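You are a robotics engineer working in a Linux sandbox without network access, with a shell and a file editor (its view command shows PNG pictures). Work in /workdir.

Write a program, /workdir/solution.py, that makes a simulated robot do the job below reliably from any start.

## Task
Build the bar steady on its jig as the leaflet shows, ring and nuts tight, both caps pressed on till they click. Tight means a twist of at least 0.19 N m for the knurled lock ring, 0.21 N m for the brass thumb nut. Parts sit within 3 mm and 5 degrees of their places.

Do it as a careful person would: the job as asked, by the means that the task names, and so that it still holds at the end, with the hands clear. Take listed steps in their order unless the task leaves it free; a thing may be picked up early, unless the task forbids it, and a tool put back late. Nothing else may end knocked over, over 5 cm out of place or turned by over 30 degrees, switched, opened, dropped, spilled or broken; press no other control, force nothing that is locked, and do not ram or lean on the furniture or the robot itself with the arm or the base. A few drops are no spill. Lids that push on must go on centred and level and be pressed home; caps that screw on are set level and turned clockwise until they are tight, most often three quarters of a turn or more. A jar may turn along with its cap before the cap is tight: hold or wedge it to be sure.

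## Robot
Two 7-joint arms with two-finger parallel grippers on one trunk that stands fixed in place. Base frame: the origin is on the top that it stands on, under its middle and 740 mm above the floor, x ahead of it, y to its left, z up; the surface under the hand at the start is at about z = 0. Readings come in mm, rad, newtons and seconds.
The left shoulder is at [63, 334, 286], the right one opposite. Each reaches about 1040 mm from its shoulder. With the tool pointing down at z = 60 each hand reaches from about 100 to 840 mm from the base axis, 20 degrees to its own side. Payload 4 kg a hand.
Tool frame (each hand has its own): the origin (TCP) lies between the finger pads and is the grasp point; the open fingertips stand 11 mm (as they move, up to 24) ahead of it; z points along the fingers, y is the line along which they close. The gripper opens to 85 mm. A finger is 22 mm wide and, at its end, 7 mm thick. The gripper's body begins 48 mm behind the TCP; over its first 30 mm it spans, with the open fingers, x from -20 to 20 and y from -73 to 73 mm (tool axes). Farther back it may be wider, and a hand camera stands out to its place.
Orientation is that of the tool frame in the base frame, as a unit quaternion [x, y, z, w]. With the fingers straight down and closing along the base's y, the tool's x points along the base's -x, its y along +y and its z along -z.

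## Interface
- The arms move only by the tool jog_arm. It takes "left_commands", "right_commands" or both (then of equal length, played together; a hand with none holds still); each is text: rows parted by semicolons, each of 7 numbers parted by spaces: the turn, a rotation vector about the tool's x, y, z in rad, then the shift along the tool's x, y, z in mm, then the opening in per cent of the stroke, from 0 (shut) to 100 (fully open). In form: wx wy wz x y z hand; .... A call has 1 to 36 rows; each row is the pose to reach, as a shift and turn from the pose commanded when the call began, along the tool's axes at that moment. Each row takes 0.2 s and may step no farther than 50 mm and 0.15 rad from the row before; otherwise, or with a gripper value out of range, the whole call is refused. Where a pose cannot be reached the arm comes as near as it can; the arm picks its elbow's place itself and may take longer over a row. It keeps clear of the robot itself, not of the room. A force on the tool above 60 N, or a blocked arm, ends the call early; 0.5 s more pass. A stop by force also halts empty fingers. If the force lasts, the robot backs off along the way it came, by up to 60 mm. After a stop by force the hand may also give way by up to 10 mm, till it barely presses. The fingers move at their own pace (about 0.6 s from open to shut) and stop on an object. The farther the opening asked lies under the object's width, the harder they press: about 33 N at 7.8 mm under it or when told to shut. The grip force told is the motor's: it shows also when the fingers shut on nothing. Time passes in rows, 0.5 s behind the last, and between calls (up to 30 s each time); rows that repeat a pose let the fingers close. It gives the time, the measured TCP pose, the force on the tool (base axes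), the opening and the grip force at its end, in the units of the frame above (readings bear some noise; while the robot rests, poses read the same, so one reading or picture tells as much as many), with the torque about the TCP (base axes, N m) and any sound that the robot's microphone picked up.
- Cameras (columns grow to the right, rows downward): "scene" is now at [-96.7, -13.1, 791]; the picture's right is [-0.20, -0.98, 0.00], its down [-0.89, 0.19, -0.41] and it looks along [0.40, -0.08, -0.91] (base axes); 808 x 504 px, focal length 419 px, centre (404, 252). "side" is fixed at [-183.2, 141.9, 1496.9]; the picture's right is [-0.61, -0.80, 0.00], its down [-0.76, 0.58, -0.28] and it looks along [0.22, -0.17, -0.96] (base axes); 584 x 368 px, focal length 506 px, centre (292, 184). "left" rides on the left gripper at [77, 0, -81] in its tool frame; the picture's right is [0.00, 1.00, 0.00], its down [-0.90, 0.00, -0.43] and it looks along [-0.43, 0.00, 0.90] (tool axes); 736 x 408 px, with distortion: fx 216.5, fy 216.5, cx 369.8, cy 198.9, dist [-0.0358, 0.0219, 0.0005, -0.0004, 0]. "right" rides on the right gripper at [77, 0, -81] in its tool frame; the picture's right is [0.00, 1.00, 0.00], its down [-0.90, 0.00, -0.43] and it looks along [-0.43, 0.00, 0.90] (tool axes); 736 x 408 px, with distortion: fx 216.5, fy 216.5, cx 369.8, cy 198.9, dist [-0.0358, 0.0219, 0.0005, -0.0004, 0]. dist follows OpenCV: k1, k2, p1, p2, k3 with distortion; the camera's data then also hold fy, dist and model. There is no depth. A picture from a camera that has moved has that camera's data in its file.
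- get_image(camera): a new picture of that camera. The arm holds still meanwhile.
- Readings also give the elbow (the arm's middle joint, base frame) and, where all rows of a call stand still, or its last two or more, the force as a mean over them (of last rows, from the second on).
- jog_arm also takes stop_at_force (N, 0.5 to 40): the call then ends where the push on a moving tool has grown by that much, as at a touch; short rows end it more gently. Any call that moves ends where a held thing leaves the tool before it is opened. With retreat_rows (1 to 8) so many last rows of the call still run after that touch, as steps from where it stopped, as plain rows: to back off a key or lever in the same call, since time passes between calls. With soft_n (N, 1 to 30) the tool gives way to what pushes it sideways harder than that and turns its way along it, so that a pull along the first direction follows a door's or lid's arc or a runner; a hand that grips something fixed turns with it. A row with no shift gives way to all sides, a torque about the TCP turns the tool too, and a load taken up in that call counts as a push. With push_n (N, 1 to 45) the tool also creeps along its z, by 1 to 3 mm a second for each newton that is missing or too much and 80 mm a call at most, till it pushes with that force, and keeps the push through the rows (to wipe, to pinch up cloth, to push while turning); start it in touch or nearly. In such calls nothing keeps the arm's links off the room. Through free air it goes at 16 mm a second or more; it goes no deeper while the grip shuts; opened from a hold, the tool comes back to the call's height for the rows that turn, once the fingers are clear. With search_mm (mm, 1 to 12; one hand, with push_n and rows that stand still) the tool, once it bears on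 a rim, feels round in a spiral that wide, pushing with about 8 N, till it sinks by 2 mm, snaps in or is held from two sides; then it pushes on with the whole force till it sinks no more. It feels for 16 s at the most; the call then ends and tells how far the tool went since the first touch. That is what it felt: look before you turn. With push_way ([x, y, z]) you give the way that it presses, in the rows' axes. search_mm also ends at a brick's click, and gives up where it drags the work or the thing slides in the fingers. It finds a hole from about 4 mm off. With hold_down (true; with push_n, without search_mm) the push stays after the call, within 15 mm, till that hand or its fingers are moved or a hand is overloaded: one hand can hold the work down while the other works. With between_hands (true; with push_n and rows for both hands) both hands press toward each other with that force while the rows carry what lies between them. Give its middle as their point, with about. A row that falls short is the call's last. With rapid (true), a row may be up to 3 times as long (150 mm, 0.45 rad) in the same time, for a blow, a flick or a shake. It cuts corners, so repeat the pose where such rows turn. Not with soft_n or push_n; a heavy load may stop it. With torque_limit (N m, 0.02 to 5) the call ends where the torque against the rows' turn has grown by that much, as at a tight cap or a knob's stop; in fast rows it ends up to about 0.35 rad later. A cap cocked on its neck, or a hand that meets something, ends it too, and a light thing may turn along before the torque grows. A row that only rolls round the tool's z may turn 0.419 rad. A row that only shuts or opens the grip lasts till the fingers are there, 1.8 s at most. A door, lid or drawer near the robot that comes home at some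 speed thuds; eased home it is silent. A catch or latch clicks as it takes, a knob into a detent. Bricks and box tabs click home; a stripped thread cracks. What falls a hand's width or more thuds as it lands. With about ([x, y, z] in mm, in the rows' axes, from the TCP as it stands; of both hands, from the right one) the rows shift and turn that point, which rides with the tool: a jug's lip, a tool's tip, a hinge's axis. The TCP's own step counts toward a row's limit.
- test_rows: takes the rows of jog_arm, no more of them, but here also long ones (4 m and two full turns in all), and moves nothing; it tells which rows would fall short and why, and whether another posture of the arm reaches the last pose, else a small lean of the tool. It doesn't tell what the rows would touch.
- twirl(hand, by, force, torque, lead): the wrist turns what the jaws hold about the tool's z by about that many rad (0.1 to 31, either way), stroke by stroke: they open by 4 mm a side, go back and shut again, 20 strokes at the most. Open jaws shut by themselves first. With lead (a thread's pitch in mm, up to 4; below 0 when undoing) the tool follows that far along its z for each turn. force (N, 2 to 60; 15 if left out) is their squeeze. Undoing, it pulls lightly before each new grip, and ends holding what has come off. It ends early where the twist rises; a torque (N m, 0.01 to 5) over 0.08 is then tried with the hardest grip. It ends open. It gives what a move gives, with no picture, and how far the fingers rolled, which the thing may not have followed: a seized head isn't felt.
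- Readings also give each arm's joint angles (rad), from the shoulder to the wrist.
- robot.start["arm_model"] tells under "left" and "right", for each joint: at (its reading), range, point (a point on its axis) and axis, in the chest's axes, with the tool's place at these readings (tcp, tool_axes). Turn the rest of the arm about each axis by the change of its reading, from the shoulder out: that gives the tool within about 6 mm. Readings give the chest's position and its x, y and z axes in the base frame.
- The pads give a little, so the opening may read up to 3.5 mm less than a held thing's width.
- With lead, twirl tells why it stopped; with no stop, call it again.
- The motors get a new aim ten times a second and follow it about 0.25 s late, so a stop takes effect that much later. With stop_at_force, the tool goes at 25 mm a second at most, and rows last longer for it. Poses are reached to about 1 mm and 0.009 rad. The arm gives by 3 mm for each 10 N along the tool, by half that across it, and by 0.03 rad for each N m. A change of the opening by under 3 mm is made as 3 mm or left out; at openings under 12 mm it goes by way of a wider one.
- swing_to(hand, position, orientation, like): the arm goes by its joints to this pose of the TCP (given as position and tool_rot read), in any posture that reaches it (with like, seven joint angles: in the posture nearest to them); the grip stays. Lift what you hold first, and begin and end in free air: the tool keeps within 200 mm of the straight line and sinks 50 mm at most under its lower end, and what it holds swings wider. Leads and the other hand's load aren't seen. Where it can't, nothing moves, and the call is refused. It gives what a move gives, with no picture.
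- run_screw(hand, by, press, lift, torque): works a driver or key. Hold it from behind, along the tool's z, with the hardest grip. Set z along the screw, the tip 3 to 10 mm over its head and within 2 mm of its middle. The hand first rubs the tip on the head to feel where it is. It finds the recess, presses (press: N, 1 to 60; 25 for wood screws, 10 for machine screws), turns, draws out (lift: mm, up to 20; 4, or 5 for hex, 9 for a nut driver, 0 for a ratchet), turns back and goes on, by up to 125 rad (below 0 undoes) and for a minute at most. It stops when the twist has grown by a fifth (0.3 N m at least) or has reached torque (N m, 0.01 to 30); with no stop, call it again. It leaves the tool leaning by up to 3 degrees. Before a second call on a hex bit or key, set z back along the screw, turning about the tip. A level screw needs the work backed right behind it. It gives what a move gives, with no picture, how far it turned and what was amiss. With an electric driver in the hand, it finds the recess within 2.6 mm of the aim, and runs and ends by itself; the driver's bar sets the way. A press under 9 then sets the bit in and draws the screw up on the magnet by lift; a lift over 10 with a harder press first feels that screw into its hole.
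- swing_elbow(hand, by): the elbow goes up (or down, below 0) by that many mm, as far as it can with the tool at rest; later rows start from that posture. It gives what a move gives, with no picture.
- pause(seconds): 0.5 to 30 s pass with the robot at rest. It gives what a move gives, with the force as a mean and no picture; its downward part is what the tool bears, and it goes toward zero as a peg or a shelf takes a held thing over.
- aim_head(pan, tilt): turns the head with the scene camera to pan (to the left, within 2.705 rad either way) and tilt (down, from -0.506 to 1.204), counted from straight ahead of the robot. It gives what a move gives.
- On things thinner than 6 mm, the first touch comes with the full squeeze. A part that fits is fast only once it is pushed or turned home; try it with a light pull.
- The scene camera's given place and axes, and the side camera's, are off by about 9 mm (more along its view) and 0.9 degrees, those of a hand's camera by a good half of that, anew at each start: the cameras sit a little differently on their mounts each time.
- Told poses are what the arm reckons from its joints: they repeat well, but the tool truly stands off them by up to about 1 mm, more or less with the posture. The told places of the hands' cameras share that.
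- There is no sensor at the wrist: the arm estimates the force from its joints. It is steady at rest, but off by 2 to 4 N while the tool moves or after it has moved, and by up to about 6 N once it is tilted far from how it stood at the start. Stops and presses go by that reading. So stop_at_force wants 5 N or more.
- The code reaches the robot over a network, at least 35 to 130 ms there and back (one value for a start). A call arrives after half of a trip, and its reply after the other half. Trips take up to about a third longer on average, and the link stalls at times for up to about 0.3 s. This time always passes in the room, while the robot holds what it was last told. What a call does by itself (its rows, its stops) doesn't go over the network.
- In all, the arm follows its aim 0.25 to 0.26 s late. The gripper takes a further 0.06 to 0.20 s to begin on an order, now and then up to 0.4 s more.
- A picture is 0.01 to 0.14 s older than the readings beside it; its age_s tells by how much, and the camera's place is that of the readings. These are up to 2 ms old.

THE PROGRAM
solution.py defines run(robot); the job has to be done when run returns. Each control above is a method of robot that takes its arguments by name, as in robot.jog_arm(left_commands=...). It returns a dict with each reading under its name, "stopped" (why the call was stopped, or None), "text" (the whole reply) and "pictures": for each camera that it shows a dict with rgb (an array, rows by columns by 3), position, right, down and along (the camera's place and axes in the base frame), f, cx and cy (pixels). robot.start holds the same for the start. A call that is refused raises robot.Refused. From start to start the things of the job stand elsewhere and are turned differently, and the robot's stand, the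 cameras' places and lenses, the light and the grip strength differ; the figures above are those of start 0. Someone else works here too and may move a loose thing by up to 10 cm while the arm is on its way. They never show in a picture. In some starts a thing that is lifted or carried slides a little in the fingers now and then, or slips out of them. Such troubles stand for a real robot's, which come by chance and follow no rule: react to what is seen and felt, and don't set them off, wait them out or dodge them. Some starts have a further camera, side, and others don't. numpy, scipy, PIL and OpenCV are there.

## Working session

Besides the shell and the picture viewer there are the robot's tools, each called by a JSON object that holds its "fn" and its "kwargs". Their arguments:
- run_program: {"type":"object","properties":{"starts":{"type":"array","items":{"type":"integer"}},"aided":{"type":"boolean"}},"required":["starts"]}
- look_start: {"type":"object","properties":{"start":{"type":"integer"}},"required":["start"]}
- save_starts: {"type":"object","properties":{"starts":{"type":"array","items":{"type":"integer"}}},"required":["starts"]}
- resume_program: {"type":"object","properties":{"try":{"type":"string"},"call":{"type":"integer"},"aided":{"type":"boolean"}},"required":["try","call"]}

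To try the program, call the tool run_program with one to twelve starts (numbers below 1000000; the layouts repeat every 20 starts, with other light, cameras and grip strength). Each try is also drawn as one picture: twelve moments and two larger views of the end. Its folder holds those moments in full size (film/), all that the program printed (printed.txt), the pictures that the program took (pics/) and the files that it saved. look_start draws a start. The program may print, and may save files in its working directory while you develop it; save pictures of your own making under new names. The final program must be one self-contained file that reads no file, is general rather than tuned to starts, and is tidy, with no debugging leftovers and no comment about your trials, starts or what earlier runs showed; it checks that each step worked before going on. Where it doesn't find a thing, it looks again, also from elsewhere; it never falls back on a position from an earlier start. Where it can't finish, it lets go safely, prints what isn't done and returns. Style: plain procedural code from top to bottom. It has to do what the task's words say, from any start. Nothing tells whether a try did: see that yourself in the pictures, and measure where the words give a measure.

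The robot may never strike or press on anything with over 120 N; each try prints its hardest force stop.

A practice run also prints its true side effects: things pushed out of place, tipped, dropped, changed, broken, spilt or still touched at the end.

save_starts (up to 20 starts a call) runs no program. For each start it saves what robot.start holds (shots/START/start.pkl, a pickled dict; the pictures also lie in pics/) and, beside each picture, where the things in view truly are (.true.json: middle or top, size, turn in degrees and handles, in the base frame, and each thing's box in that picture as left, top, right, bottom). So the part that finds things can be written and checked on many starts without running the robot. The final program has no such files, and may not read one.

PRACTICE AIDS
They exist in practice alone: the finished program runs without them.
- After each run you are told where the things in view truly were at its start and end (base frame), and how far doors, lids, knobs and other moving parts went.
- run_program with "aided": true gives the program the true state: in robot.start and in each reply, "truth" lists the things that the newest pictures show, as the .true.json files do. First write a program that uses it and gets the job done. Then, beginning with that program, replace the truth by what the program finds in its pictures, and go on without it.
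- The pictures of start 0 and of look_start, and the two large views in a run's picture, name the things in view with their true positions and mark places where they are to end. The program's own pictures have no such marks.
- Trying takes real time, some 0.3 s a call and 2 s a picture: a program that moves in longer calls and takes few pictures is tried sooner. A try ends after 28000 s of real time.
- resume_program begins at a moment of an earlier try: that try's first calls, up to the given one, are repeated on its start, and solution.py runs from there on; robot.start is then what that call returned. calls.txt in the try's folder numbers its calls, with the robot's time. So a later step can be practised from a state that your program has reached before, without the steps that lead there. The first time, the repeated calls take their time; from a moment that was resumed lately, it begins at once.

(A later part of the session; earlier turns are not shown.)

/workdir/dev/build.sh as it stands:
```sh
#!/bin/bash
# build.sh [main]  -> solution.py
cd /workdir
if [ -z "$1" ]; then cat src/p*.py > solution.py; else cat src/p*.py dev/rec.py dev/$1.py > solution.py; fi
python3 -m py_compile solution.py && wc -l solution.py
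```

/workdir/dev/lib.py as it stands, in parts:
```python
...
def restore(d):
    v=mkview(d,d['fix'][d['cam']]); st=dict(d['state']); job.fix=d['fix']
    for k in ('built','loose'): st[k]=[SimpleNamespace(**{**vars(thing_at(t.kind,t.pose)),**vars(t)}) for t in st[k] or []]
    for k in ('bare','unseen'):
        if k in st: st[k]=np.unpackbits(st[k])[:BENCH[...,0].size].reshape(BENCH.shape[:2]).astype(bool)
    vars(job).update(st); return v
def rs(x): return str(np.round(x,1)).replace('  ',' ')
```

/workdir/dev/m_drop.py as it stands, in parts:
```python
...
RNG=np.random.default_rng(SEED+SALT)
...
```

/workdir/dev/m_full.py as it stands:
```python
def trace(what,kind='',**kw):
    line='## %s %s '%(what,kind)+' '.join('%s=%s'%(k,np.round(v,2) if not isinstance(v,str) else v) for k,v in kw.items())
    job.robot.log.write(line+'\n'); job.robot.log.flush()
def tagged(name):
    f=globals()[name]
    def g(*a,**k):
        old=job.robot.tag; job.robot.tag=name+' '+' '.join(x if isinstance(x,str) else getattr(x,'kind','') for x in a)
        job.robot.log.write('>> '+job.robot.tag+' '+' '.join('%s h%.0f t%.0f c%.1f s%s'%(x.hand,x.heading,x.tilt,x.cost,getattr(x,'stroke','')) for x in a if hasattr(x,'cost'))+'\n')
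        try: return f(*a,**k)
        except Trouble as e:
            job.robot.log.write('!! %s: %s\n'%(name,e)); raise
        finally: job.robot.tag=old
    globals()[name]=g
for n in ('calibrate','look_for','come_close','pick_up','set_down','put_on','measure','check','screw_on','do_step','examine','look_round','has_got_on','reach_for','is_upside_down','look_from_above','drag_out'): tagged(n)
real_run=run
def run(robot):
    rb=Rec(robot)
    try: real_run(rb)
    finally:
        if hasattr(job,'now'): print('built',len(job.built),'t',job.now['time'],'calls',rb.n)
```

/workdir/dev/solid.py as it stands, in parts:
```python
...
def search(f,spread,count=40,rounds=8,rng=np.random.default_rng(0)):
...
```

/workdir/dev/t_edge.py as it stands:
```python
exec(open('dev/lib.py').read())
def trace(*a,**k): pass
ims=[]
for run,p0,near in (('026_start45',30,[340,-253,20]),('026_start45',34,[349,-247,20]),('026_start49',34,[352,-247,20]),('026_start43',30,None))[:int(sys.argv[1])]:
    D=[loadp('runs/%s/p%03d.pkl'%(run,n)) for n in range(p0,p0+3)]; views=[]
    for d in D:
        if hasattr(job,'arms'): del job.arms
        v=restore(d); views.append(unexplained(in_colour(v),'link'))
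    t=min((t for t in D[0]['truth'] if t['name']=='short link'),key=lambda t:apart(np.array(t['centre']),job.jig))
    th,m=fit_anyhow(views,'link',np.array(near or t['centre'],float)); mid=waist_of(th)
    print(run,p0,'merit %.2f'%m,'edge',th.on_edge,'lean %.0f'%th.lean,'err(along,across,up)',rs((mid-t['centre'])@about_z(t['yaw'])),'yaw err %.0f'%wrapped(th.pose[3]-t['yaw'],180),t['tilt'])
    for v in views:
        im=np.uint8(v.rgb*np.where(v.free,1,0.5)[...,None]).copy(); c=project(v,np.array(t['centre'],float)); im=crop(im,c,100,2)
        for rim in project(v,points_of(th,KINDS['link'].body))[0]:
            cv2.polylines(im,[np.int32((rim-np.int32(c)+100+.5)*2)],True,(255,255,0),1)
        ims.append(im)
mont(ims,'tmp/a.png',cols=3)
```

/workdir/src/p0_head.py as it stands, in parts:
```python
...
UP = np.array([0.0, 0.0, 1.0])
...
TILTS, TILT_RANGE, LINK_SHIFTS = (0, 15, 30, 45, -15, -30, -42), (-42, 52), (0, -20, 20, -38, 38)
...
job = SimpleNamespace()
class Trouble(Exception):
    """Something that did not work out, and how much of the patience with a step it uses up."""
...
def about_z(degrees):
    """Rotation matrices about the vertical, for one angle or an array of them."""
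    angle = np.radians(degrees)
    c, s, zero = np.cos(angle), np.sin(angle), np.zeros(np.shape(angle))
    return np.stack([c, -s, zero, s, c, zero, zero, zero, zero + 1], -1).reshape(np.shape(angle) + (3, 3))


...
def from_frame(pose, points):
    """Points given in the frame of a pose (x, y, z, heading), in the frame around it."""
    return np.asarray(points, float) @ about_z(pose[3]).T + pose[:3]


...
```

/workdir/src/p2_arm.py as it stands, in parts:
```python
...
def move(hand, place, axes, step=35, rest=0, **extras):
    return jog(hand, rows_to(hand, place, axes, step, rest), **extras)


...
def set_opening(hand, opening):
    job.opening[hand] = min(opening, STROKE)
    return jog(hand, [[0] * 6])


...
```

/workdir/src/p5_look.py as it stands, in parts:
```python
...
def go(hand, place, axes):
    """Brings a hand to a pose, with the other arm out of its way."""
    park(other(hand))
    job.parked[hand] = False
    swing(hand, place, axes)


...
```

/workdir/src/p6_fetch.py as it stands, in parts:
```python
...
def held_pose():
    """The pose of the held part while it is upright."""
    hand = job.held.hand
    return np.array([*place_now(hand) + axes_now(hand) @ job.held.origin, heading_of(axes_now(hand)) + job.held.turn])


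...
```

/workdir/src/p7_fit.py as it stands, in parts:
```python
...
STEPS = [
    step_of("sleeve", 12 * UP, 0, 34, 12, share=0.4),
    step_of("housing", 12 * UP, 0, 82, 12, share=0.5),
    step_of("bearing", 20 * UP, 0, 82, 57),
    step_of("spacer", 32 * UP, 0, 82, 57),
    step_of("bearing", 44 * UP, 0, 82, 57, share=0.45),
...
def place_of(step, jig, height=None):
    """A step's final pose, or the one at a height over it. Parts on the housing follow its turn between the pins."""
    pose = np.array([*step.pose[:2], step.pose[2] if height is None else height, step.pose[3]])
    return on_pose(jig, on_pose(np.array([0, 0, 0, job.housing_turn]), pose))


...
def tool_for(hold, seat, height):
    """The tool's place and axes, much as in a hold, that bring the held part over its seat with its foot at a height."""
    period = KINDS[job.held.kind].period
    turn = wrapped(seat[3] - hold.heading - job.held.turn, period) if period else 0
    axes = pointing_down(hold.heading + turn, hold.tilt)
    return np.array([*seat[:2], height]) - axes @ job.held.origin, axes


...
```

```bash
cd /workdir && sed -i "s/^    for v in views:/    job.failed=[]; print([(h.hand[0],int(h.heading),int(h.tilt),int(h.shift),round(h.cost,1)) for h in sorted(ways_to_take(th),key=lambda h:h.cost)[:6]])\n    for v in views:/" dev/t_edge.py && sed -i "s/    vars(job).update(st); return v/    st['failed']=[f for f in st.get('failed',[]) if not isinstance(f,tuple)]; vars(job).update(st); return v/" dev/lib.py && python3 dev/t_edge.py 3
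cat > dev/m_tilt0.py <<'E'
import os,re
SEED=int(re.search(r'start(\d+)',os.getcwd()).group(1))
FORCE={60:15,61:-15,62:30,63:-30}.get(SEED)
if FORCE:
    _pl=placings_for
    def placings_for(step):
        global TILTS
        old=TILTS
        if not step.in_bore: TILTS=(FORCE,0)
        try: return _pl(step)
        finally: TILTS=old
if SEED in (65,69):
    STEPS[:]=STEPS[:2]+STEPS[6:9]; TODO=STEPS[2:]; RNG=np.random.default_rng(SEED)
    _put=put_on
    def put_on(step,hold):
        if any(s is step for s in TODO):
            TODO[:]=[s for s in TODO if s is not step]
            hand=hold.hand; seat=place_of(step,job.jig,step.seat); inner=step.pose.copy(); r=about_z(step.pose[3]-90)
            p=from_frame(job.jig,r@[RNG.uniform(36,42),RNG.uniform(-5,20),0]); seat[:2]=p[:2]
            pl,ax=tool_for(hold,seat,72); go(hand,pl+40*UP,ax); move(hand,pl,ax); set_opening(hand,45)
            trace('DROP',step.kind); job.astray=held_pose()[:3]; job.held=None; move(hand,pl+50*UP,ax)
            raise Trouble('dropped')
        return _put(step,hold)
E
cat dev/m_full.py dev/m_tilt0.py > dev/m_tilt.py; dev/build.sh m_tilt
```

```text
026_start45 30 merit 0.64 edge True lean 0 err(along,across,up) [ 1.1 -0.3 -0.9] yaw err -0 123
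[('l', -87, 0, 38, np.float64(5.1)), ('l', -87, 0, 20, np.float64(5.2)), ('r', 92, 0, -38, np.float64(5.2)), ('r', 92, 0, -20, np.float64(5.3)), ('r', 92, 15, -20, np.float64(5.8)), ('r', -87, 0, 38, np.float64(5.8))]
026_start45 34 merit 0.61 edge True lean 13 err(along,across,up) [ 0.9 -0.6 -0.6] yaw err 1 91
[('r', 94, 0, -20, np.float64(5.0)), ('l', -85, 0, 20, np.float64(5.1)), ('r', -85, 0, 20, np.float64(5.1)), ('r', 94, 0, -38, np.float64(6.5)), ('l', -85, 0, 38, np.float64(6.5)), ('r', -85, 0, 38, np.float64(6.5))]
026_start49 34 merit 0.64 edge True lean 0 err(along,across,up) [-0.2 -0.7 -0.8] yaw err 1 90
[('r', 87, 0, -20, np.float64(4.2)), ('l', -92, 0, 20, np.float64(4.3)), ('r', 87, 0, -38, np.float64(4.3)), ('r', -92, 0, 20, np.float64(4.4)), ('l', -92, 0, 38, np.float64(4.4)), ('r', -92, 0, 38, np.float64(4.5))]
2042 solution.py
```

{"fn": "run_program", "kwargs": {"starts": [60,61,62,63,64,65,66,67,68,69,76,79], "aided": true}}

```text
start 60: the program ran to its end; ended at 2152 s after 1155 calls; force stops 0; side effects: none; picture: runs/029_start60/film.png
truly, at the start (base frame, mm): bronze sleeve middle [120.0, 193.0, 35.0], turned 140.0 degrees; blue steady housing middle [389.0, 260.0, 25.0], turned 105.0 degrees; ball bearing middle [118.0, 29.0, 6.0], turned -149.0 degrees; ball bearing middle [29.0, 85.0, 6.0], turned -5.0 degrees; black spacer ring middle [308.0, 93.0, 6.0], turned 25.0 degrees; short link middle [238.0, -361.0, 19.0], turned 14.0 degrees; short link middle [251.0, -416.0, 19.0], turned 14.0 degrees; short link middle [265.0, -471.0, 19.0], turned 14.0 degrees; knurled lock ring middle [125.0, -147.0, 9.0], turned 95.0 degrees; brass thumb nut middle [308.0, -290.0, 8.0], turned -162.0 degrees; brass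 thumb nut middle [162.0, -251.0, 8.0], turned -123.0 degrees; brass thumb nut middle [466.0, -473.0, 8.0], turned 2.0 degrees; yellow dust cap middle [524.0, -431.0, 10.0], turned 34.0 degrees; red grease cap middle [454.0, -34.0, 8.0], turned -36.0 degrees; leaflet middle [589.0, -91.0, 133.0], turned -88.0 degrees; wooden link rest middle [251.0, -416.0, 8.0], turned 14.0 degrees
truly, at the end (base frame, mm): bronze sleeve middle [312.0, -105.0, 47.0], turned 144.0 degrees; blue steady housing middle [325.0, -105.0, 37.0], turned -90.0 degrees; ball bearing middle [312.0, -105.0, 50.0], turned -98.0 degrees; ball bearing middle [312.0, -105.0, 26.0], turned -49.0 degrees; black spacer ring middle [312.0, -105.0, 38.0], turned 5.0 degrees; short link middle [311.0, -186.0, 26.0], turned 150.0 degrees; short link middle [243.0, -64.0, 26.0], turned 29.0 degrees; short link middle [382.0, -64.0, 26.0], turned 90.0 degrees; knurled lock ring middle [312.0, -105.0, 66.0], turned 118.0 degrees; brass thumb nut middle [277.0, -44.0, 38.0], turned -85.0 degrees; brass thumb nut middle [382.0, -106.0, 38.0], turned 47.0 degrees; brass thumb nut middle [277.0, -166.0, 38.0], turned -137.0 degrees; yellow dust cap middle [312.0, -105.0, 84.0], turned 93.0 degrees; red grease cap middle [262.0, -105.0, 38.0], turned -45.0 degrees
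the fingers did not close on the middle of the bearing; trying again
REFUSED swing_to it found no way there; nothing moved
REFUSED swing_to it found no way there; nothing moved
REFUSED swing_to it found no way there; nothing moved
REFUSED swing_to it found no way there; nothing moved
the right arm does not take the way; trying again
built 14 t 2151.6 calls 1151

start 61: the program ran to its end; ended at 1705 s after 886 calls; force stops 0; side effects: none; picture: runs/029_start61/film.png
truly, at the start (base frame, mm): bronze sleeve middle [304.0, -269.0, 35.0], turned 126.0 degrees; blue steady housing middle [339.0, 231.0, 25.0], turned -10.0 degrees; ball bearing middle [179.0, 243.0, 6.0], turned 13.0 degrees; ball bearing middle [80.0, -68.0, 6.0], turned -121.0 degrees; black spacer ring middle [232.0, 87.0, 6.0], turned -48.0 degrees; short link middle [321.0, -340.0, 19.0], turned 4.0 degrees; short link middle [326.0, -397.0, 19.0], turned 4.0 degrees; short link middle [330.0, -453.0, 19.0], turned 4.0 degrees; knurled lock ring middle [169.0, -408.0, 9.0], turned 10.0 degrees; brass thumb nut middle [179.0, -601.0, 8.0], turned 59.0 degrees; brass thumb nut middle [98.0, -429.0, 8.0], turned 85.0 degrees; brass thumb nut middle [273.0, -541.0, 8.0], turned 40.0 degrees; yellow dust cap middle [72.0, -203.0, 10.0], turned 179.0 degrees; red grease cap middle [135.0, 77.0, 8.0], turned -97.0 degrees; leaflet middle [532.0, -103.0, 133.0], turned -88.0 degrees; wooden link rest middle [326.0, -397.0, 8.0], turned 4.0 degrees
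truly, at the end (base frame, mm): bronze sleeve middle [262.0, -105.0, 47.0], turned 159.0 degrees; blue steady housing middle [275.0, -105.0, 37.0], turned -90.0 degrees; ball bearing middle [262.0, -105.0, 26.0], turned -9.0 degrees; ball bearing middle [262.0, -105.0, 50.0], turned -26.0 degrees; black spacer ring middle [262.0, -105.0, 38.0], turned -54.0 degrees; short link middle [192.0, -65.0, 26.0], turned 29.0 degrees; short link middle [261.0, -185.0, 26.0], turned -30.0 degrees; short link middle [332.0, -65.0, 26.0], turned 90.0 degrees; knurled lock ring middle [262.0, -105.0, 66.0], turned 52.0 degrees; brass thumb nut middle [227.0, -44.0, 38.0], turned -15.0 degrees; brass thumb nut middle [227.0, -165.0, 38.0], turned -45.0 degrees; brass thumb nut middle [332.0, -105.0, 38.0], turned -84.0 degrees; yellow dust cap middle [262.0, -105.0, 84.0], turned -161.0 degrees; red grease cap middle [212.0, -105.0, 38.0], turned -19.0 degrees
built 14 t 1705.0 calls 886

start 62: the program ran to its end; ended at 1681 s after 963 calls; force stops 0; side effects: none; picture: runs/029_start62/film.png
truly, at the start (base frame, mm): bronze sleeve middle [239.0, 100.0, 35.0], turned -1.0 degrees; blue steady housing middle [476.0, 214.0, 25.0], turned -163.0 degrees; ball bearing middle [397.0, 60.0, 6.0], turned 144.0 degrees; ball bearing middle [272.0, 368.0, 6.0], turned 152.0 degrees; black spacer ring middle [151.0, 192.0, 6.0], turned -30.0 degrees; short link middle [338.0, -297.0, 19.0], turned -1.0 degrees; short link middle [337.0, -354.0, 19.0], turned -1.0 degrees; short link middle [335.0, -411.0, 19.0], turned -1.0 degrees; knurled lock ring middle [95.0, -72.0, 9.0], turned 179.0 degrees; brass thumb nut middle [395.0, -583.0, 8.0], turned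 83.0 degrees; brass thumb nut middle [428.0, -271.0, 8.0], turned 127.0 degrees; brass thumb nut middle [95.0, -509.0, 8.0], turned 161.0 degrees; yellow dust cap middle [212.0, -398.0, 10.0], turned -17.0 degrees; red grease cap middle [138.0, 10.0, 8.0], turned -175.0 degrees; leaflet middle [577.0, -168.0, 133.0], turned -90.0 degrees; rusty tack plate middle [450.0, -980.0, 225.0], turned 0.0 degrees
truly, at the end (base frame, mm): bronze sleeve middle [312.0, -105.0, 47.0], turned -43.0 degrees; blue steady housing middle [325.0, -105.0, 37.0], turned -90.0 degrees; ball bearing middle [312.0, -105.0, 26.0], turned 123.0 degrees; ball bearing middle [312.0, -105.0, 50.0], turned 130.0 degrees; black spacer ring middle [312.0, -105.0, 38.0], turned -72.0 degrees; short link middle [242.0, -65.0, 26.0], turned 30.0 degrees; short link middle [312.0, -186.0, 26.0], turned 151.0 degrees; short link middle [382.0, -65.0, 26.0], turned -90.0 degrees; knurled lock ring middle [312.0, -105.0, 66.0], turned -70.0 degrees; brass thumb nut middle [277.0, -165.0, 38.0], turned -30.0 degrees; brass thumb nut middle [382.0, -106.0, 38.0], turned 143.0 degrees; brass thumb nut middle [277.0, -44.0, 38.0], turned -14.0 degrees; yellow dust cap middle [312.0, -105.0, 84.0], turned -12.0 degrees; red grease cap middle [262.0, -105.0, 38.0], turned -3.0 degrees
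the nut is not held as its place needs; trying again
built 14 t 1680.7 calls 963

start 63: the program ran to its end; ended at 1193 s after 507 calls; force stops 0; side effects: none; picture: runs/029_start63/film.png
truly, at the start (base frame, mm): bronze sleeve middle [456.0, -173.0, 35.0], turned 154.0 degrees; blue steady housing middle [396.0, 239.0, 25.0], turned -102.0 degrees; ball bearing middle [285.0, 71.0, 6.0], turned -47.0 degrees; ball bearing middle [195.0, 166.0, 6.0], turned -16.0 degrees; black spacer ring middle [187.0, 366.0, 6.0], turned 76.0 degrees; short link middle [331.0, -310.0, 19.0], turned 0.0 degrees; short link middle [331.0, -367.0, 19.0], turned 0.0 degrees; short link middle [330.0, -424.0, 19.0], turned 0.0 degrees; knurled lock ring middle [110.0, -159.0, 9.0], turned -102.0 degrees; brass thumb nut middle [436.0, -232.0, 8.0], turned -9.0 degrees; brass thumb nut middle [128.0, -541.0, 8.0], turned -143.0 degrees; brass thumb nut middle [435.0, -562.0, 8.0], turned -89.0 degrees; yellow dust cap middle [148.0, -243.0, 10.0], turned 0.0 degrees; red grease cap middle [314.0, -261.0, 8.0], turned 76.0 degrees; wooden link rest middle [331.0, -367.0, 8.0], turned 0.0 degrees; leaflet middle [603.0, -170.0, 133.0], turned -90.0 degrees
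truly, at the end (base frame, mm): bronze sleeve middle [312.0, -105.0, 47.0], turned 113.0 degrees; blue steady housing middle [325.0, -105.0, 37.0], turned -90.0 degrees; ball bearing middle [312.0, -105.0, 26.0], turned -72.0 degrees; ball bearing middle [312.0, -105.0, 50.0], turned -49.0 degrees; black spacer ring middle [312.0, -105.0, 38.0], turned 41.0 degrees; short link middle [331.0, -310.0, 19.0], turned 0.0 degrees; short link middle [331.0, -367.0, 19.0], turned 0.0 degrees; short link middle [330.0, -424.0, 19.0], turned 0.0 degrees; knurled lock ring middle [312.0, -105.0, 66.0], turned -11.0 degrees; brass thumb nut middle [436.0, -232.0, 8.0], turned -9.0 degrees; brass thumb nut middle [128.0, -541.0, 8.0], turned -143.0 degrees; brass thumb nut middle [435.0, -562.0, 8.0], turned -89.0 degrees; yellow dust cap middle [148.0, -243.0, 10.0], turned 0.0 degrees; red grease cap middle [314.0, -261.0, 8.0], turned 76.0 degrees
the lock ring is gone from its thread; trying again
neither hand can take the lock ring where it lies; trying again
the lock ring slipped out of the fingers; trying again
neither hand can take the lock ring where it lies; trying again
the lock ring slipped out of the fingers; trying again
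the fingers did not close on the middle of the lock ring; trying again
the fingers did not close on the middle of the lock ring; trying again
the fingers did not close on the middle of the lock ring; trying again
Stopped: the fingers did not close on the middle of the lock ring. Not done: lock ring, link, link, link, nut, nut, nut, red cap, yellow cap
built 5 t 1193.3 calls 507

start 64: the program ran to its end; ended at 1949 s after 1139 calls; force stops 0; side effects: none; picture: runs/029_start64/film.png
truly, at the start (base frame, mm): bronze sleeve middle [190.0, 191.0, 35.0], turned 139.0 degrees; blue steady housing middle [324.0, 160.0, 25.0], turned -111.0 degrees; ball bearing middle [117.0, 35.0, 6.0], turned 141.0 degrees; ball bearing middle [27.0, 223.0, 6.0], turned 97.0 degrees; black spacer ring middle [108.0, 219.0, 6.0], turned 120.0 degrees; short link middle [317.0, -379.0, 19.0], turned 11.0 degrees; short link middle [328.0, -435.0, 19.0], turned 11.0 degrees; short link middle [339.0, -491.0, 19.0], turned 11.0 degrees; knurled lock ring middle [196.0, -380.0, 9.0], turned -157.0 degrees; brass thumb nut middle [41.0, -222.0, 8.0], turned -30.0 degrees; brass thumb nut middle [87.0, -424.0, 8.0], turned 10.0 degrees; brass thumb nut middle [389.0, -303.0, 8.0], turned 114.0 degrees; yellow dust cap middle [194.0, -599.0, 10.0], turned -104.0 degrees; red grease cap middle [240.0, 34.0, 8.0], turned 8.0 degrees; leaflet middle [557.0, -139.0, 133.0], turned -90.0 degrees; wooden link rest middle [328.0, -435.0, 8.0], turned 11.0 degrees
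truly, at the end (base frame, mm): bronze sleeve middle [262.0, -155.0, 47.0], turned 105.0 degrees; blue steady housing middle [275.0, -155.0, 37.0], turned -90.0 degrees; ball bearing middle [262.0, -155.0, 50.0], turned 122.0 degrees; ball bearing middle [262.0, -155.0, 26.0], turned 78.0 degrees; black spacer ring middle [262.0, -155.0, 38.0], turned 70.0 degrees; short link middle [262.0, -236.0, 26.0], turned 149.0 degrees; short link middle [192.0, -114.0, 26.0], turned 30.0 degrees; short link middle [332.0, -114.0, 26.0], turned 90.0 degrees; knurled lock ring middle [262.0, -155.0, 66.0], turned 164.0 degrees; brass thumb nut middle [228.0, -94.0, 38.0], turned -19.0 degrees; brass thumb nut middle [227.0, -216.0, 38.0], turned 4.0 degrees; brass thumb nut middle [332.0, -155.0, 38.0], turned -123.0 degrees; yellow dust cap middle [262.0, -155.0, 84.0], turned 6.0 degrees; red grease cap middle [212.0, -155.0, 38.0], turned -20.0 degrees
built 14 t 1949.0 calls 1139

start 65: the program ran to its end; ended at 568 s after 301 calls; force stops 0; side effects: none; picture: runs/029_start65/film.png
truly, at the start (base frame, mm): bronze sleeve middle [433.0, -192.0, 35.0], turned 130.0 degrees; blue steady housing middle [500.0, 137.0, 25.0], turned -33.0 degrees; ball bearing middle [122.0, -168.0, 6.0], turned 127.0 degrees; ball bearing middle [301.0, 4.0, 6.0], turned 110.0 degrees; black spacer ring middle [83.0, 144.0, 6.0], turned 140.0 degrees; short link middle [328.0, -428.0, 19.0], turned -19.0 degrees; short link middle [309.0, -482.0, 19.0], turned -19.0 degrees; short link middle [290.0, -536.0, 19.0], turned -19.0 degrees; knurled lock ring middle [171.0, -494.0, 9.0], turned -59.0 degrees; brass thumb nut middle [150.0, -316.0, 8.0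], turned -148.0 degrees; brass thumb nut middle [217.0, -664.0, 8.0], turned 68.0 degrees; brass thumb nut middle [164.0, -394.0, 8.0], turned -46.0 degrees; yellow dust cap middle [422.0, -578.0, 10.0], turned -173.0 degrees; red grease cap middle [416.0, -426.0, 8.0], turned -148.0 degrees; leaflet middle [583.0, -261.0, 133.0], turned -86.0 degrees; wooden link rest middle [309.0, -482.0, 8.0], turned -19.0 degrees
truly, at the end (base frame, mm): bronze sleeve middle [312.0, -205.0, 47.0], turned 118.0 degrees; blue steady housing middle [325.0, -205.0, 37.0], turned -90.0 degrees; ball bearing middle [122.0, -168.0, 6.0], turned 127.0 degrees; ball bearing middle [301.0, 4.0, 6.0], turned 110.0 degrees; black spacer ring middle [83.0, 144.0, 6.0], turned 140.0 degrees; short link middle [383.0, -164.0, 26.0], turned 90.0 degrees; short link middle [313.0, -286.0, 26.0], turned -30.0 degrees; short link middle [242.0, -165.0, 26.0], turned 29.0 degrees; knurled lock ring middle [171.0, -494.0, 9.0], turned -59.0 degrees; brass thumb nut middle [150.0, -316.0, 8.0], turned -148.0 degrees; brass thumb nut middle [217.0, -664.0, 8.0], turned 68.0 degrees; brass thumb nut middle [164.0, -394.0, 8.0], turned -46.0 degrees; yellow dust cap middle [422.0, -578.0, 10.0], turned -173.0 degrees; red grease cap middle [416.0, -426.0, 8.0], turned -148.0 degrees
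dropped; trying again
dropped; trying again
dropped; trying again
built 5 t 567.7 calls 301

start 66: the program ran to its end; ended at 1411 s after 884 calls; force stops 0; side effects: none; picture: runs/029_start66/film.png
truly, at the start (base frame, mm): bronze sleeve middle [423.0, 79.0, 35.0], turned -40.0 degrees; blue steady housing middle [445.0, 233.0, 25.0], turned 103.0 degrees; ball bearing middle [118.0, -45.0, 6.0], turned -109.0 degrees; ball bearing middle [105.0, 116.0, 6.0], turned 112.0 degrees; black spacer ring middle [311.0, 340.0, 6.0], turned -5.0 degrees; short link middle [308.0, -289.0, 19.0], turned 14.0 degrees; short link middle [322.0, -344.0, 19.0], turned 14.0 degrees; short link middle [336.0, -399.0, 19.0], turned 14.0 degrees; knurled lock ring middle [438.0, -515.0, 9.0], turned -56.0 degrees; brass thumb nut middle [158.0, -130.0, 8.0], turned 41.0 degrees; brass thumb nut middle [439.0, -311.0, 8.0], turned 99.0 degrees; yellow dust cap middle [456.0, -410.0, 10.0], turned 164.0 degrees; red grease cap middle [220.0, 184.0, 8.0], turned -78.0 degrees; leaflet middle [600.0, -94.0, 133.0], turned -86.0 degrees; wooden link rest middle [322.0, -344.0, 8.0], turned 14.0 degrees
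truly, at the end (base frame, mm): bronze sleeve middle [312.0, -105.0, 47.0], turned -66.0 degrees; blue steady housing middle [325.0, -105.0, 37.0], turned -90.0 degrees; ball bearing middle [312.0, -105.0, 50.0], turned -85.0 degrees; ball bearing middle [312.0, -105.0, 26.0], turned 66.0 degrees; black spacer ring middle [312.0, -105.0, 38.0], turned -32.0 degrees; short link middle [382.0, -65.0, 26.0], turned 89.0 degrees; short link middle [311.0, -186.0, 26.0], turned -30.0 degrees; short link middle [242.0, -64.0, 26.0], turned 29.0 degrees; knurled lock ring middle [312.0, -105.0, 66.0], turned 33.0 degrees; brass thumb nut middle [277.0, -44.0, 38.0], turned 76.0 degrees; brass thumb nut middle [276.0, -166.0, 38.0], turned -150.0 degrees; brass thumb nut middle [382.0, -105.0, 38.0], turned -73.0 degrees; yellow dust cap middle [312.0, -105.0, 84.0], turned -150.0 degrees; red grease cap middle [262.0, -105.0, 38.0], turned -21.0 degrees
the fingers did not close on the middle of the nut; trying again
built 14 t 1410.5 calls 884

start 67: the program ran to its end; ended at 1608 s after 949 calls; force stops 0; side effects: none; picture: runs/029_start67/film.png
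truly, at the start (base frame, mm): bronze sleeve middle [98.0, -243.0, 35.0], turned 74.0 degrees; blue steady housing middle [374.0, 225.0, 25.0], turned -147.0 degrees; ball bearing middle [101.0, -129.0, 6.0], turned 72.0 degrees; ball bearing middle [144.0, 128.0, 6.0], turned 4.0 degrees; black spacer ring middle [168.0, 369.0, 6.0], turned -10.0 degrees; short link middle [388.0, -317.0, 19.0], turned -15.0 degrees; short link middle [374.0, -372.0, 19.0], turned -15.0 degrees; short link middle [359.0, -428.0, 19.0], turned -15.0 degrees; knurled lock ring middle [197.0, -553.0, 9.0], turned -178.0 degrees; brass thumb nut middle [234.0, -332.0, 8.0], turned 111.0 degrees; brass thumb nut middle [262.0, -275.0, 8.0], turned 95.0 degrees; brass thumb nut middle [178.0, -350.0, 8.0], turned -82.0 degrees; yellow dust cap middle [354.0, -499.0, 10.0], turned -48.0 degrees; red grease cap middle [249.0, 62.0, 8.0], turned -86.0 degrees; leaflet middle [615.0, -31.0, 133.0], turned -92.0 degrees; wooden link rest middle [374.0, -372.0, 8.0], turned -15.0 degrees
truly, at the end (base frame, mm): bronze sleeve middle [312.0, -105.0, 47.0], turned 32.0 degrees; blue steady housing middle [325.0, -105.0, 37.0], turned -90.0 degrees; ball bearing middle [312.0, -105.0, 26.0], turned 93.0 degrees; ball bearing middle [312.0, -105.0, 50.0], turned -32.0 degrees; black spacer ring middle [312.0, -105.0, 38.0], turned -82.0 degrees; short link middle [382.0, -64.0, 26.0], turned 90.0 degrees; short link middle [311.0, -185.0, 26.0], turned -31.0 degrees; short link middle [242.0, -64.0, 26.0], turned 30.0 degrees; knurled lock ring middle [312.0, -105.0, 66.0], turned -43.0 degrees; brass thumb nut middle [277.0, -44.0, 38.0], turned -104.0 degrees; brass thumb nut middle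 [382.0, -105.0, 38.0], turned 162.0 degrees; brass thumb nut middle [277.0, -165.0, 38.0], turned 16.0 degrees; yellow dust cap middle [312.0, -105.0, 84.0], turned 29.0 degrees; red grease cap middle [262.0, -104.0, 38.0], turned -104.0 degrees
truly, parts that move: top tool cabinet drawer slides from 0 (shut) to 375 (open) mm: 0 at the start, 0 to 0 on the way, 0 at the end
the fingers did not close on the middle of the spacer; trying again
REFUSED swing_to it found no way there; nothing moved
REFUSED swing_to it found no way there; nothing moved
REFUSED swing_to it found no way there; nothing moved
REFUSED swing_to it found no way there; nothing moved
the left arm does not take the way; trying again
REFUSED swing_to it found no way there; nothing moved
REFUSED swing_to it found no way there; nothing moved
REFUSED swing_to it found no way there; nothing moved
REFUSED swing_to it found no way there; nothing moved
the left arm does not take the way; trying again
built 14 t 1608.3 calls 941

start 68: the program ran to its end; ended at 1689 s after 991 calls; force stops 0; side effects: none; picture: runs/029_start68/film.png
truly, at the start (base frame, mm): bronze sleeve middle [108.0, -237.0, 35.0], turned -22.0 degrees; blue steady housing middle [156.0, -9.0, 25.0], turned -92.0 degrees; ball bearing middle [270.0, 171.0, 6.0], turned 103.0 degrees; ball bearing middle [396.0, -38.0, 6.0], turned 96.0 degrees; black spacer ring middle [112.0, 191.0, 6.0], turned -86.0 degrees; short link middle [409.0, -365.0, 19.0], turned -5.0 degrees; short link middle [404.0, -422.0, 19.0], turned -5.0 degrees; short link middle [398.0, -479.0, 19.0], turned -5.0 degrees; knurled lock ring middle [183.0, -586.0, 9.0], turned 163.0 degrees; brass thumb nut middle [37.0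, -238.0, 8.0], turned 153.0 degrees; brass thumb nut middle [131.0, -399.0, 8.0], turned 175.0 degrees; brass thumb nut middle [273.0, -359.0, 8.0], turned 154.0 degrees; yellow dust cap middle [368.0, -585.0, 10.0], turned 159.0 degrees; red grease cap middle [256.0, 63.0, 8.0], turned 138.0 degrees; wooden link rest middle [404.0, -422.0, 8.0], turned -5.0 degrees; leaflet middle [606.0, -208.0, 133.0], turned -86.0 degrees
truly, at the end (base frame, mm): bronze sleeve middle [312.0, -205.0, 47.0], turned 1.0 degrees; blue steady housing middle [325.0, -205.0, 37.0], turned -90.0 degrees; ball bearing middle [312.0, -205.0, 26.0], turned 65.0 degrees; ball bearing middle [312.0, -205.0, 50.0], turned 79.0 degrees; black spacer ring middle [312.0, -205.0, 38.0], turned -137.0 degrees; short link middle [311.0, -286.0, 26.0], turned -30.0 degrees; short link middle [383.0, -165.0, 26.0], turned 90.0 degrees; short link middle [242.0, -165.0, 26.0], turned 30.0 degrees; knurled lock ring middle [312.0, -205.0, 66.0], turned -85.0 degrees; brass thumb nut middle [277.0, -144.0, 38.0], turned 159.0 degrees; brass thumb nut middle [277.0, -266.0, 38.0], turned 174.0 degrees; brass thumb nut middle [382.0, -205.0, 38.0], turned -89.0 degrees; yellow dust cap middle [312.0, -205.0, 84.0], turned -129.0 degrees; red grease cap middle [262.0, -205.0, 38.0], turned 129.0 degrees
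the left arm was stopped on its way: stopped (left hand): the held thing left the tool; the commanded pose is now the measured one; trying again
there is no room to take the nut from this side; trying again
the left arm was stopped on its way: stopped (left hand): the held thing left the tool; the commanded pose is now the measured one; trying again
built 14 t 1688.7 calls 991

start 69: the program ran to its end; ended at 662 s after 337 calls; force stops 0; side effects: none; picture: runs/029_start69/film.png
truly, at the start (base frame, mm): bronze sleeve middle [69.0, -188.0, 35.0], turned -10.0 degrees; blue steady housing middle [355.0, 186.0, 25.0], turned 8.0 degrees; ball bearing middle [283.0, 21.0, 6.0], turned 96.0 degrees; ball bearing middle [202.0, 72.0, 6.0], turned 52.0 degrees; black spacer ring middle [202.0, -13.0, 6.0], turned 57.0 degrees; short link middle [368.0, -435.0, 19.0], turned -8.0 degrees; short link middle [360.0, -491.0, 19.0], turned -8.0 degrees; short link middle [352.0, -548.0, 19.0], turned -8.0 degrees; knurled lock ring middle [177.0, -707.0, 9.0], turned -69.0 degrees; brass thumb nut middle [321.0, -365.0, 8.0], turned -83.0 degrees; brass thumb nut middle [94.0, -479.0, 8.0], turned 123.0 degrees; brass thumb nut middle [303.0, -696.0, 8.0], turned -41.0 degrees; yellow dust cap middle [188.0, -469.0, 10.0], turned -127.0 degrees; red grease cap middle [436.0, -254.0, 8.0], turned 179.0 degrees; leaflet middle [590.0, -192.0, 133.0], turned -100.0 degrees; rusty tack plate middle [450.0, -1080.0, 225.0], turned 0.0 degrees
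truly, at the end (base frame, mm): bronze sleeve middle [312.0, -205.0, 47.0], turned 9.0 degrees; blue steady housing middle [325.0, -205.0, 37.0], turned -90.0 degrees; ball bearing middle [283.0, 21.0, 6.0], turned 96.0 degrees; ball bearing middle [202.0, 72.0, 6.0], turned 52.0 degrees; black spacer ring middle [202.0, -13.0, 6.0], turned 57.0 degrees; short link middle [313.0, -286.0, 26.0], turned -30.0 degrees; short link middle [382.0, -164.0, 26.0], turned 90.0 degrees; short link middle [242.0, -165.0, 26.0], turned 30.0 degrees; knurled lock ring middle [177.0, -707.0, 9.0], turned -69.0 degrees; brass thumb nut middle [321.0, -365.0, 8.0], turned -83.0 degrees; brass thumb nut middle [94.0, -479.0, 8.0], turned 123.0 degrees; brass thumb nut middle [303.0, -696.0, 8.0], turned -41.0 degrees; yellow dust cap middle [188.0, -469.0, 10.0], turned -127.0 degrees; red grease cap middle [436.0, -254.0, 8.0], turned 179.0 degrees
dropped; trying again
dropped; trying again
the link had to be drawn out of a nook; trying again
the link had to be drawn out of a nook; trying again
dropped; trying again
built 5 t 662.5 calls 337

start 76: the program ran to its end; ended at 1654 s after 1032 calls; force stops 0; side effects: none; picture: runs/029_start76/film.png
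truly, at the start (base frame, mm): bronze sleeve middle [141.0, -193.0, 35.0], turned -174.0 degrees; blue steady housing middle [485.0, 265.0, 25.0], turned 17.0 degrees; ball bearing middle [329.0, 339.0, 6.0], turned 120.0 degrees; ball bearing middle [235.0, 290.0, 6.0], turned -7.0 degrees; black spacer ring middle [307.0, 95.0, 6.0], turned -154.0 degrees; short link middle [283.0, -280.0, 19.0], turned 3.0 degrees; short link middle [286.0, -336.0, 19.0], turned 3.0 degrees; short link middle [289.0, -393.0, 19.0], turned 3.0 degrees; knurled lock ring middle [131.0, 43.0, 9.0], turned 42.0 degrees; brass thumb nut middle [404.0, -311.0, 8.0], turned 58.0 degrees; brass thumb nut middle [181.0, -308.0, 8.0], turned -105.0 degrees; brass thumb nut middle [187.0, -427.0, 8.0], turned -61.0 degrees; yellow dust cap middle [375.0, -561.0, 10.0], turned 172.0 degrees; red grease cap middle [32.0, 169.0, 8.0], turned -41.0 degrees; leaflet middle [588.0, -117.0, 133.0], turned -89.0 degrees; wooden link rest middle [286.0, -336.0, 8.0], turned 3.0 degrees
truly, at the end (base frame, mm): bronze sleeve middle [312.0, -105.0, 47.0], turned -149.0 degrees; blue steady housing middle [325.0, -105.0, 37.0], turned -90.0 degrees; ball bearing middle [312.0, -105.0, 26.0], turned -25.0 degrees; black spacer ring middle [312.0, -105.0, 38.0], turned -172.0 degrees; short link middle [383.0, -65.0, 26.0], turned -90.0 degrees; short link middle [242.0, -64.0, 26.0], turned 30.0 degrees; short link middle [312.0, -186.0, 26.0], turned -30.0 degrees; knurled lock ring middle [312.0, -105.0, 66.0], turned 30.0 degrees; brass thumb nut middle [382.0, -105.0, 38.0], turned -165.0 degrees; brass thumb nut middle [277.0, -44.0, 38.0], turned -28.0 degrees; brass thumb nut middle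 [277.0, -165.0, 38.0], turned 6.0 degrees; yellow dust cap middle [312.0, -105.0, 84.0], turned -115.0 degrees; red grease cap middle [262.0, -105.0, 38.0], turned -6.0 degrees
the bearing slipped out of the fingers; trying again
the right arm was stopped on its way: stopped (right hand): the held thing left the tool; the commanded pose is now the measured one; trying again
the fingers did not close on the middle of the spacer; trying again
built 14 t 1654.3 calls 1032

start 79: the program ran to its end; ended at 1486 s after 871 calls; force stops 0; side effects: none; picture: runs/029_start79/film.png
truly, at the start (base frame, mm): bronze sleeve middle [447.0, -132.0, 35.0], turned 159.0 degrees; blue steady housing middle [314.0, 171.0, 25.0], turned -85.0 degrees; ball bearing middle [237.0, 35.0, 6.0], turned -44.0 degrees; ball bearing middle [133.0, -24.0, 6.0], turned 5.0 degrees; black spacer ring middle [41.0, 112.0, 6.0], turned 51.0 degrees; short link middle [375.0, -350.0, 19.0], turned 3.0 degrees; short link middle [379.0, -407.0, 19.0], turned 3.0 degrees; short link middle [382.0, -464.0, 19.0], turned 3.0 degrees; knurled lock ring middle [95.0, -113.0, 9.0], turned -19.0 degrees; brass thumb nut middle [435.0, -210.0, 8.0], turned -124.0 degrees; brass thumb nut middle [158.0, -295.0, 8.0], turned -20.0 degrees; brass thumb nut middle [266.0, -521.0, 8.0], turned 157.0 degrees; yellow dust cap middle [407.0, -562.0, 10.0], turned -166.0 degrees; red grease cap middle [99.0, 30.0, 8.0], turned 170.0 degrees; wooden link rest middle [379.0, -407.0, 8.0], turned 3.0 degrees; leaflet middle [586.0, -107.0, 133.0], turned -88.0 degrees
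truly, at the end (base frame, mm): bronze sleeve middle [312.0, -155.0, 47.0], turned 142.0 degrees; blue steady housing middle [325.0, -155.0, 37.0], turned -90.0 degrees; ball bearing middle [312.0, -155.0, 26.0], turned -44.0 degrees; ball bearing middle [312.0, -155.0, 50.0], turned -29.0 degrees; black spacer ring middle [312.0, -155.0, 38.0], turned -3.0 degrees; short link middle [382.0, -115.0, 26.0], turned 89.0 degrees; short link middle [312.0, -236.0, 26.0], turned -31.0 degrees; short link middle [242.0, -114.0, 26.0], turned 30.0 degrees; knurled lock ring middle [312.0, -155.0, 66.0], turned 40.0 degrees; brass thumb nut middle [277.0, -94.0, 38.0], turned 43.0 degrees; brass thumb nut middle [277.0, -215.0, 38.0], turned 128.0 degrees; brass thumb nut middle [382.0, -155.0, 38.0], turned -19.0 degrees; yellow dust cap middle [312.0, -155.0, 84.0], turned -90.0 degrees; red grease cap middle [262.0, -155.0, 38.0], turned -167.0 degrees
built 14 t 1485.8 calls 871
```

```bash
cd /workdir; wc -l src/*.py; ls runs | tail -30
```

```text
   95 src/p0_head.py
  288 src/p1_cam.py
  265 src/p2_arm.py
  431 src/p3_parts.py
  268 src/p5_look.py
  303 src/p6_fetch.py
  251 src/p7_fit.py
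   56 src/p8_run.py
 1957 total
024_start29
024_start30
024_start31
025_start15
026_start40
026_start41
026_start42
026_start43
026_start44
026_start45
026_start46
026_start47
026_start49
026_start52
026_start56
026_start57
027_start15
028_start15
029_start60
029_start61
029_start62
029_start63
029_start64
029_start65
029_start66
029_start67
029_start68
029_start69
029_start76
029_start79
```

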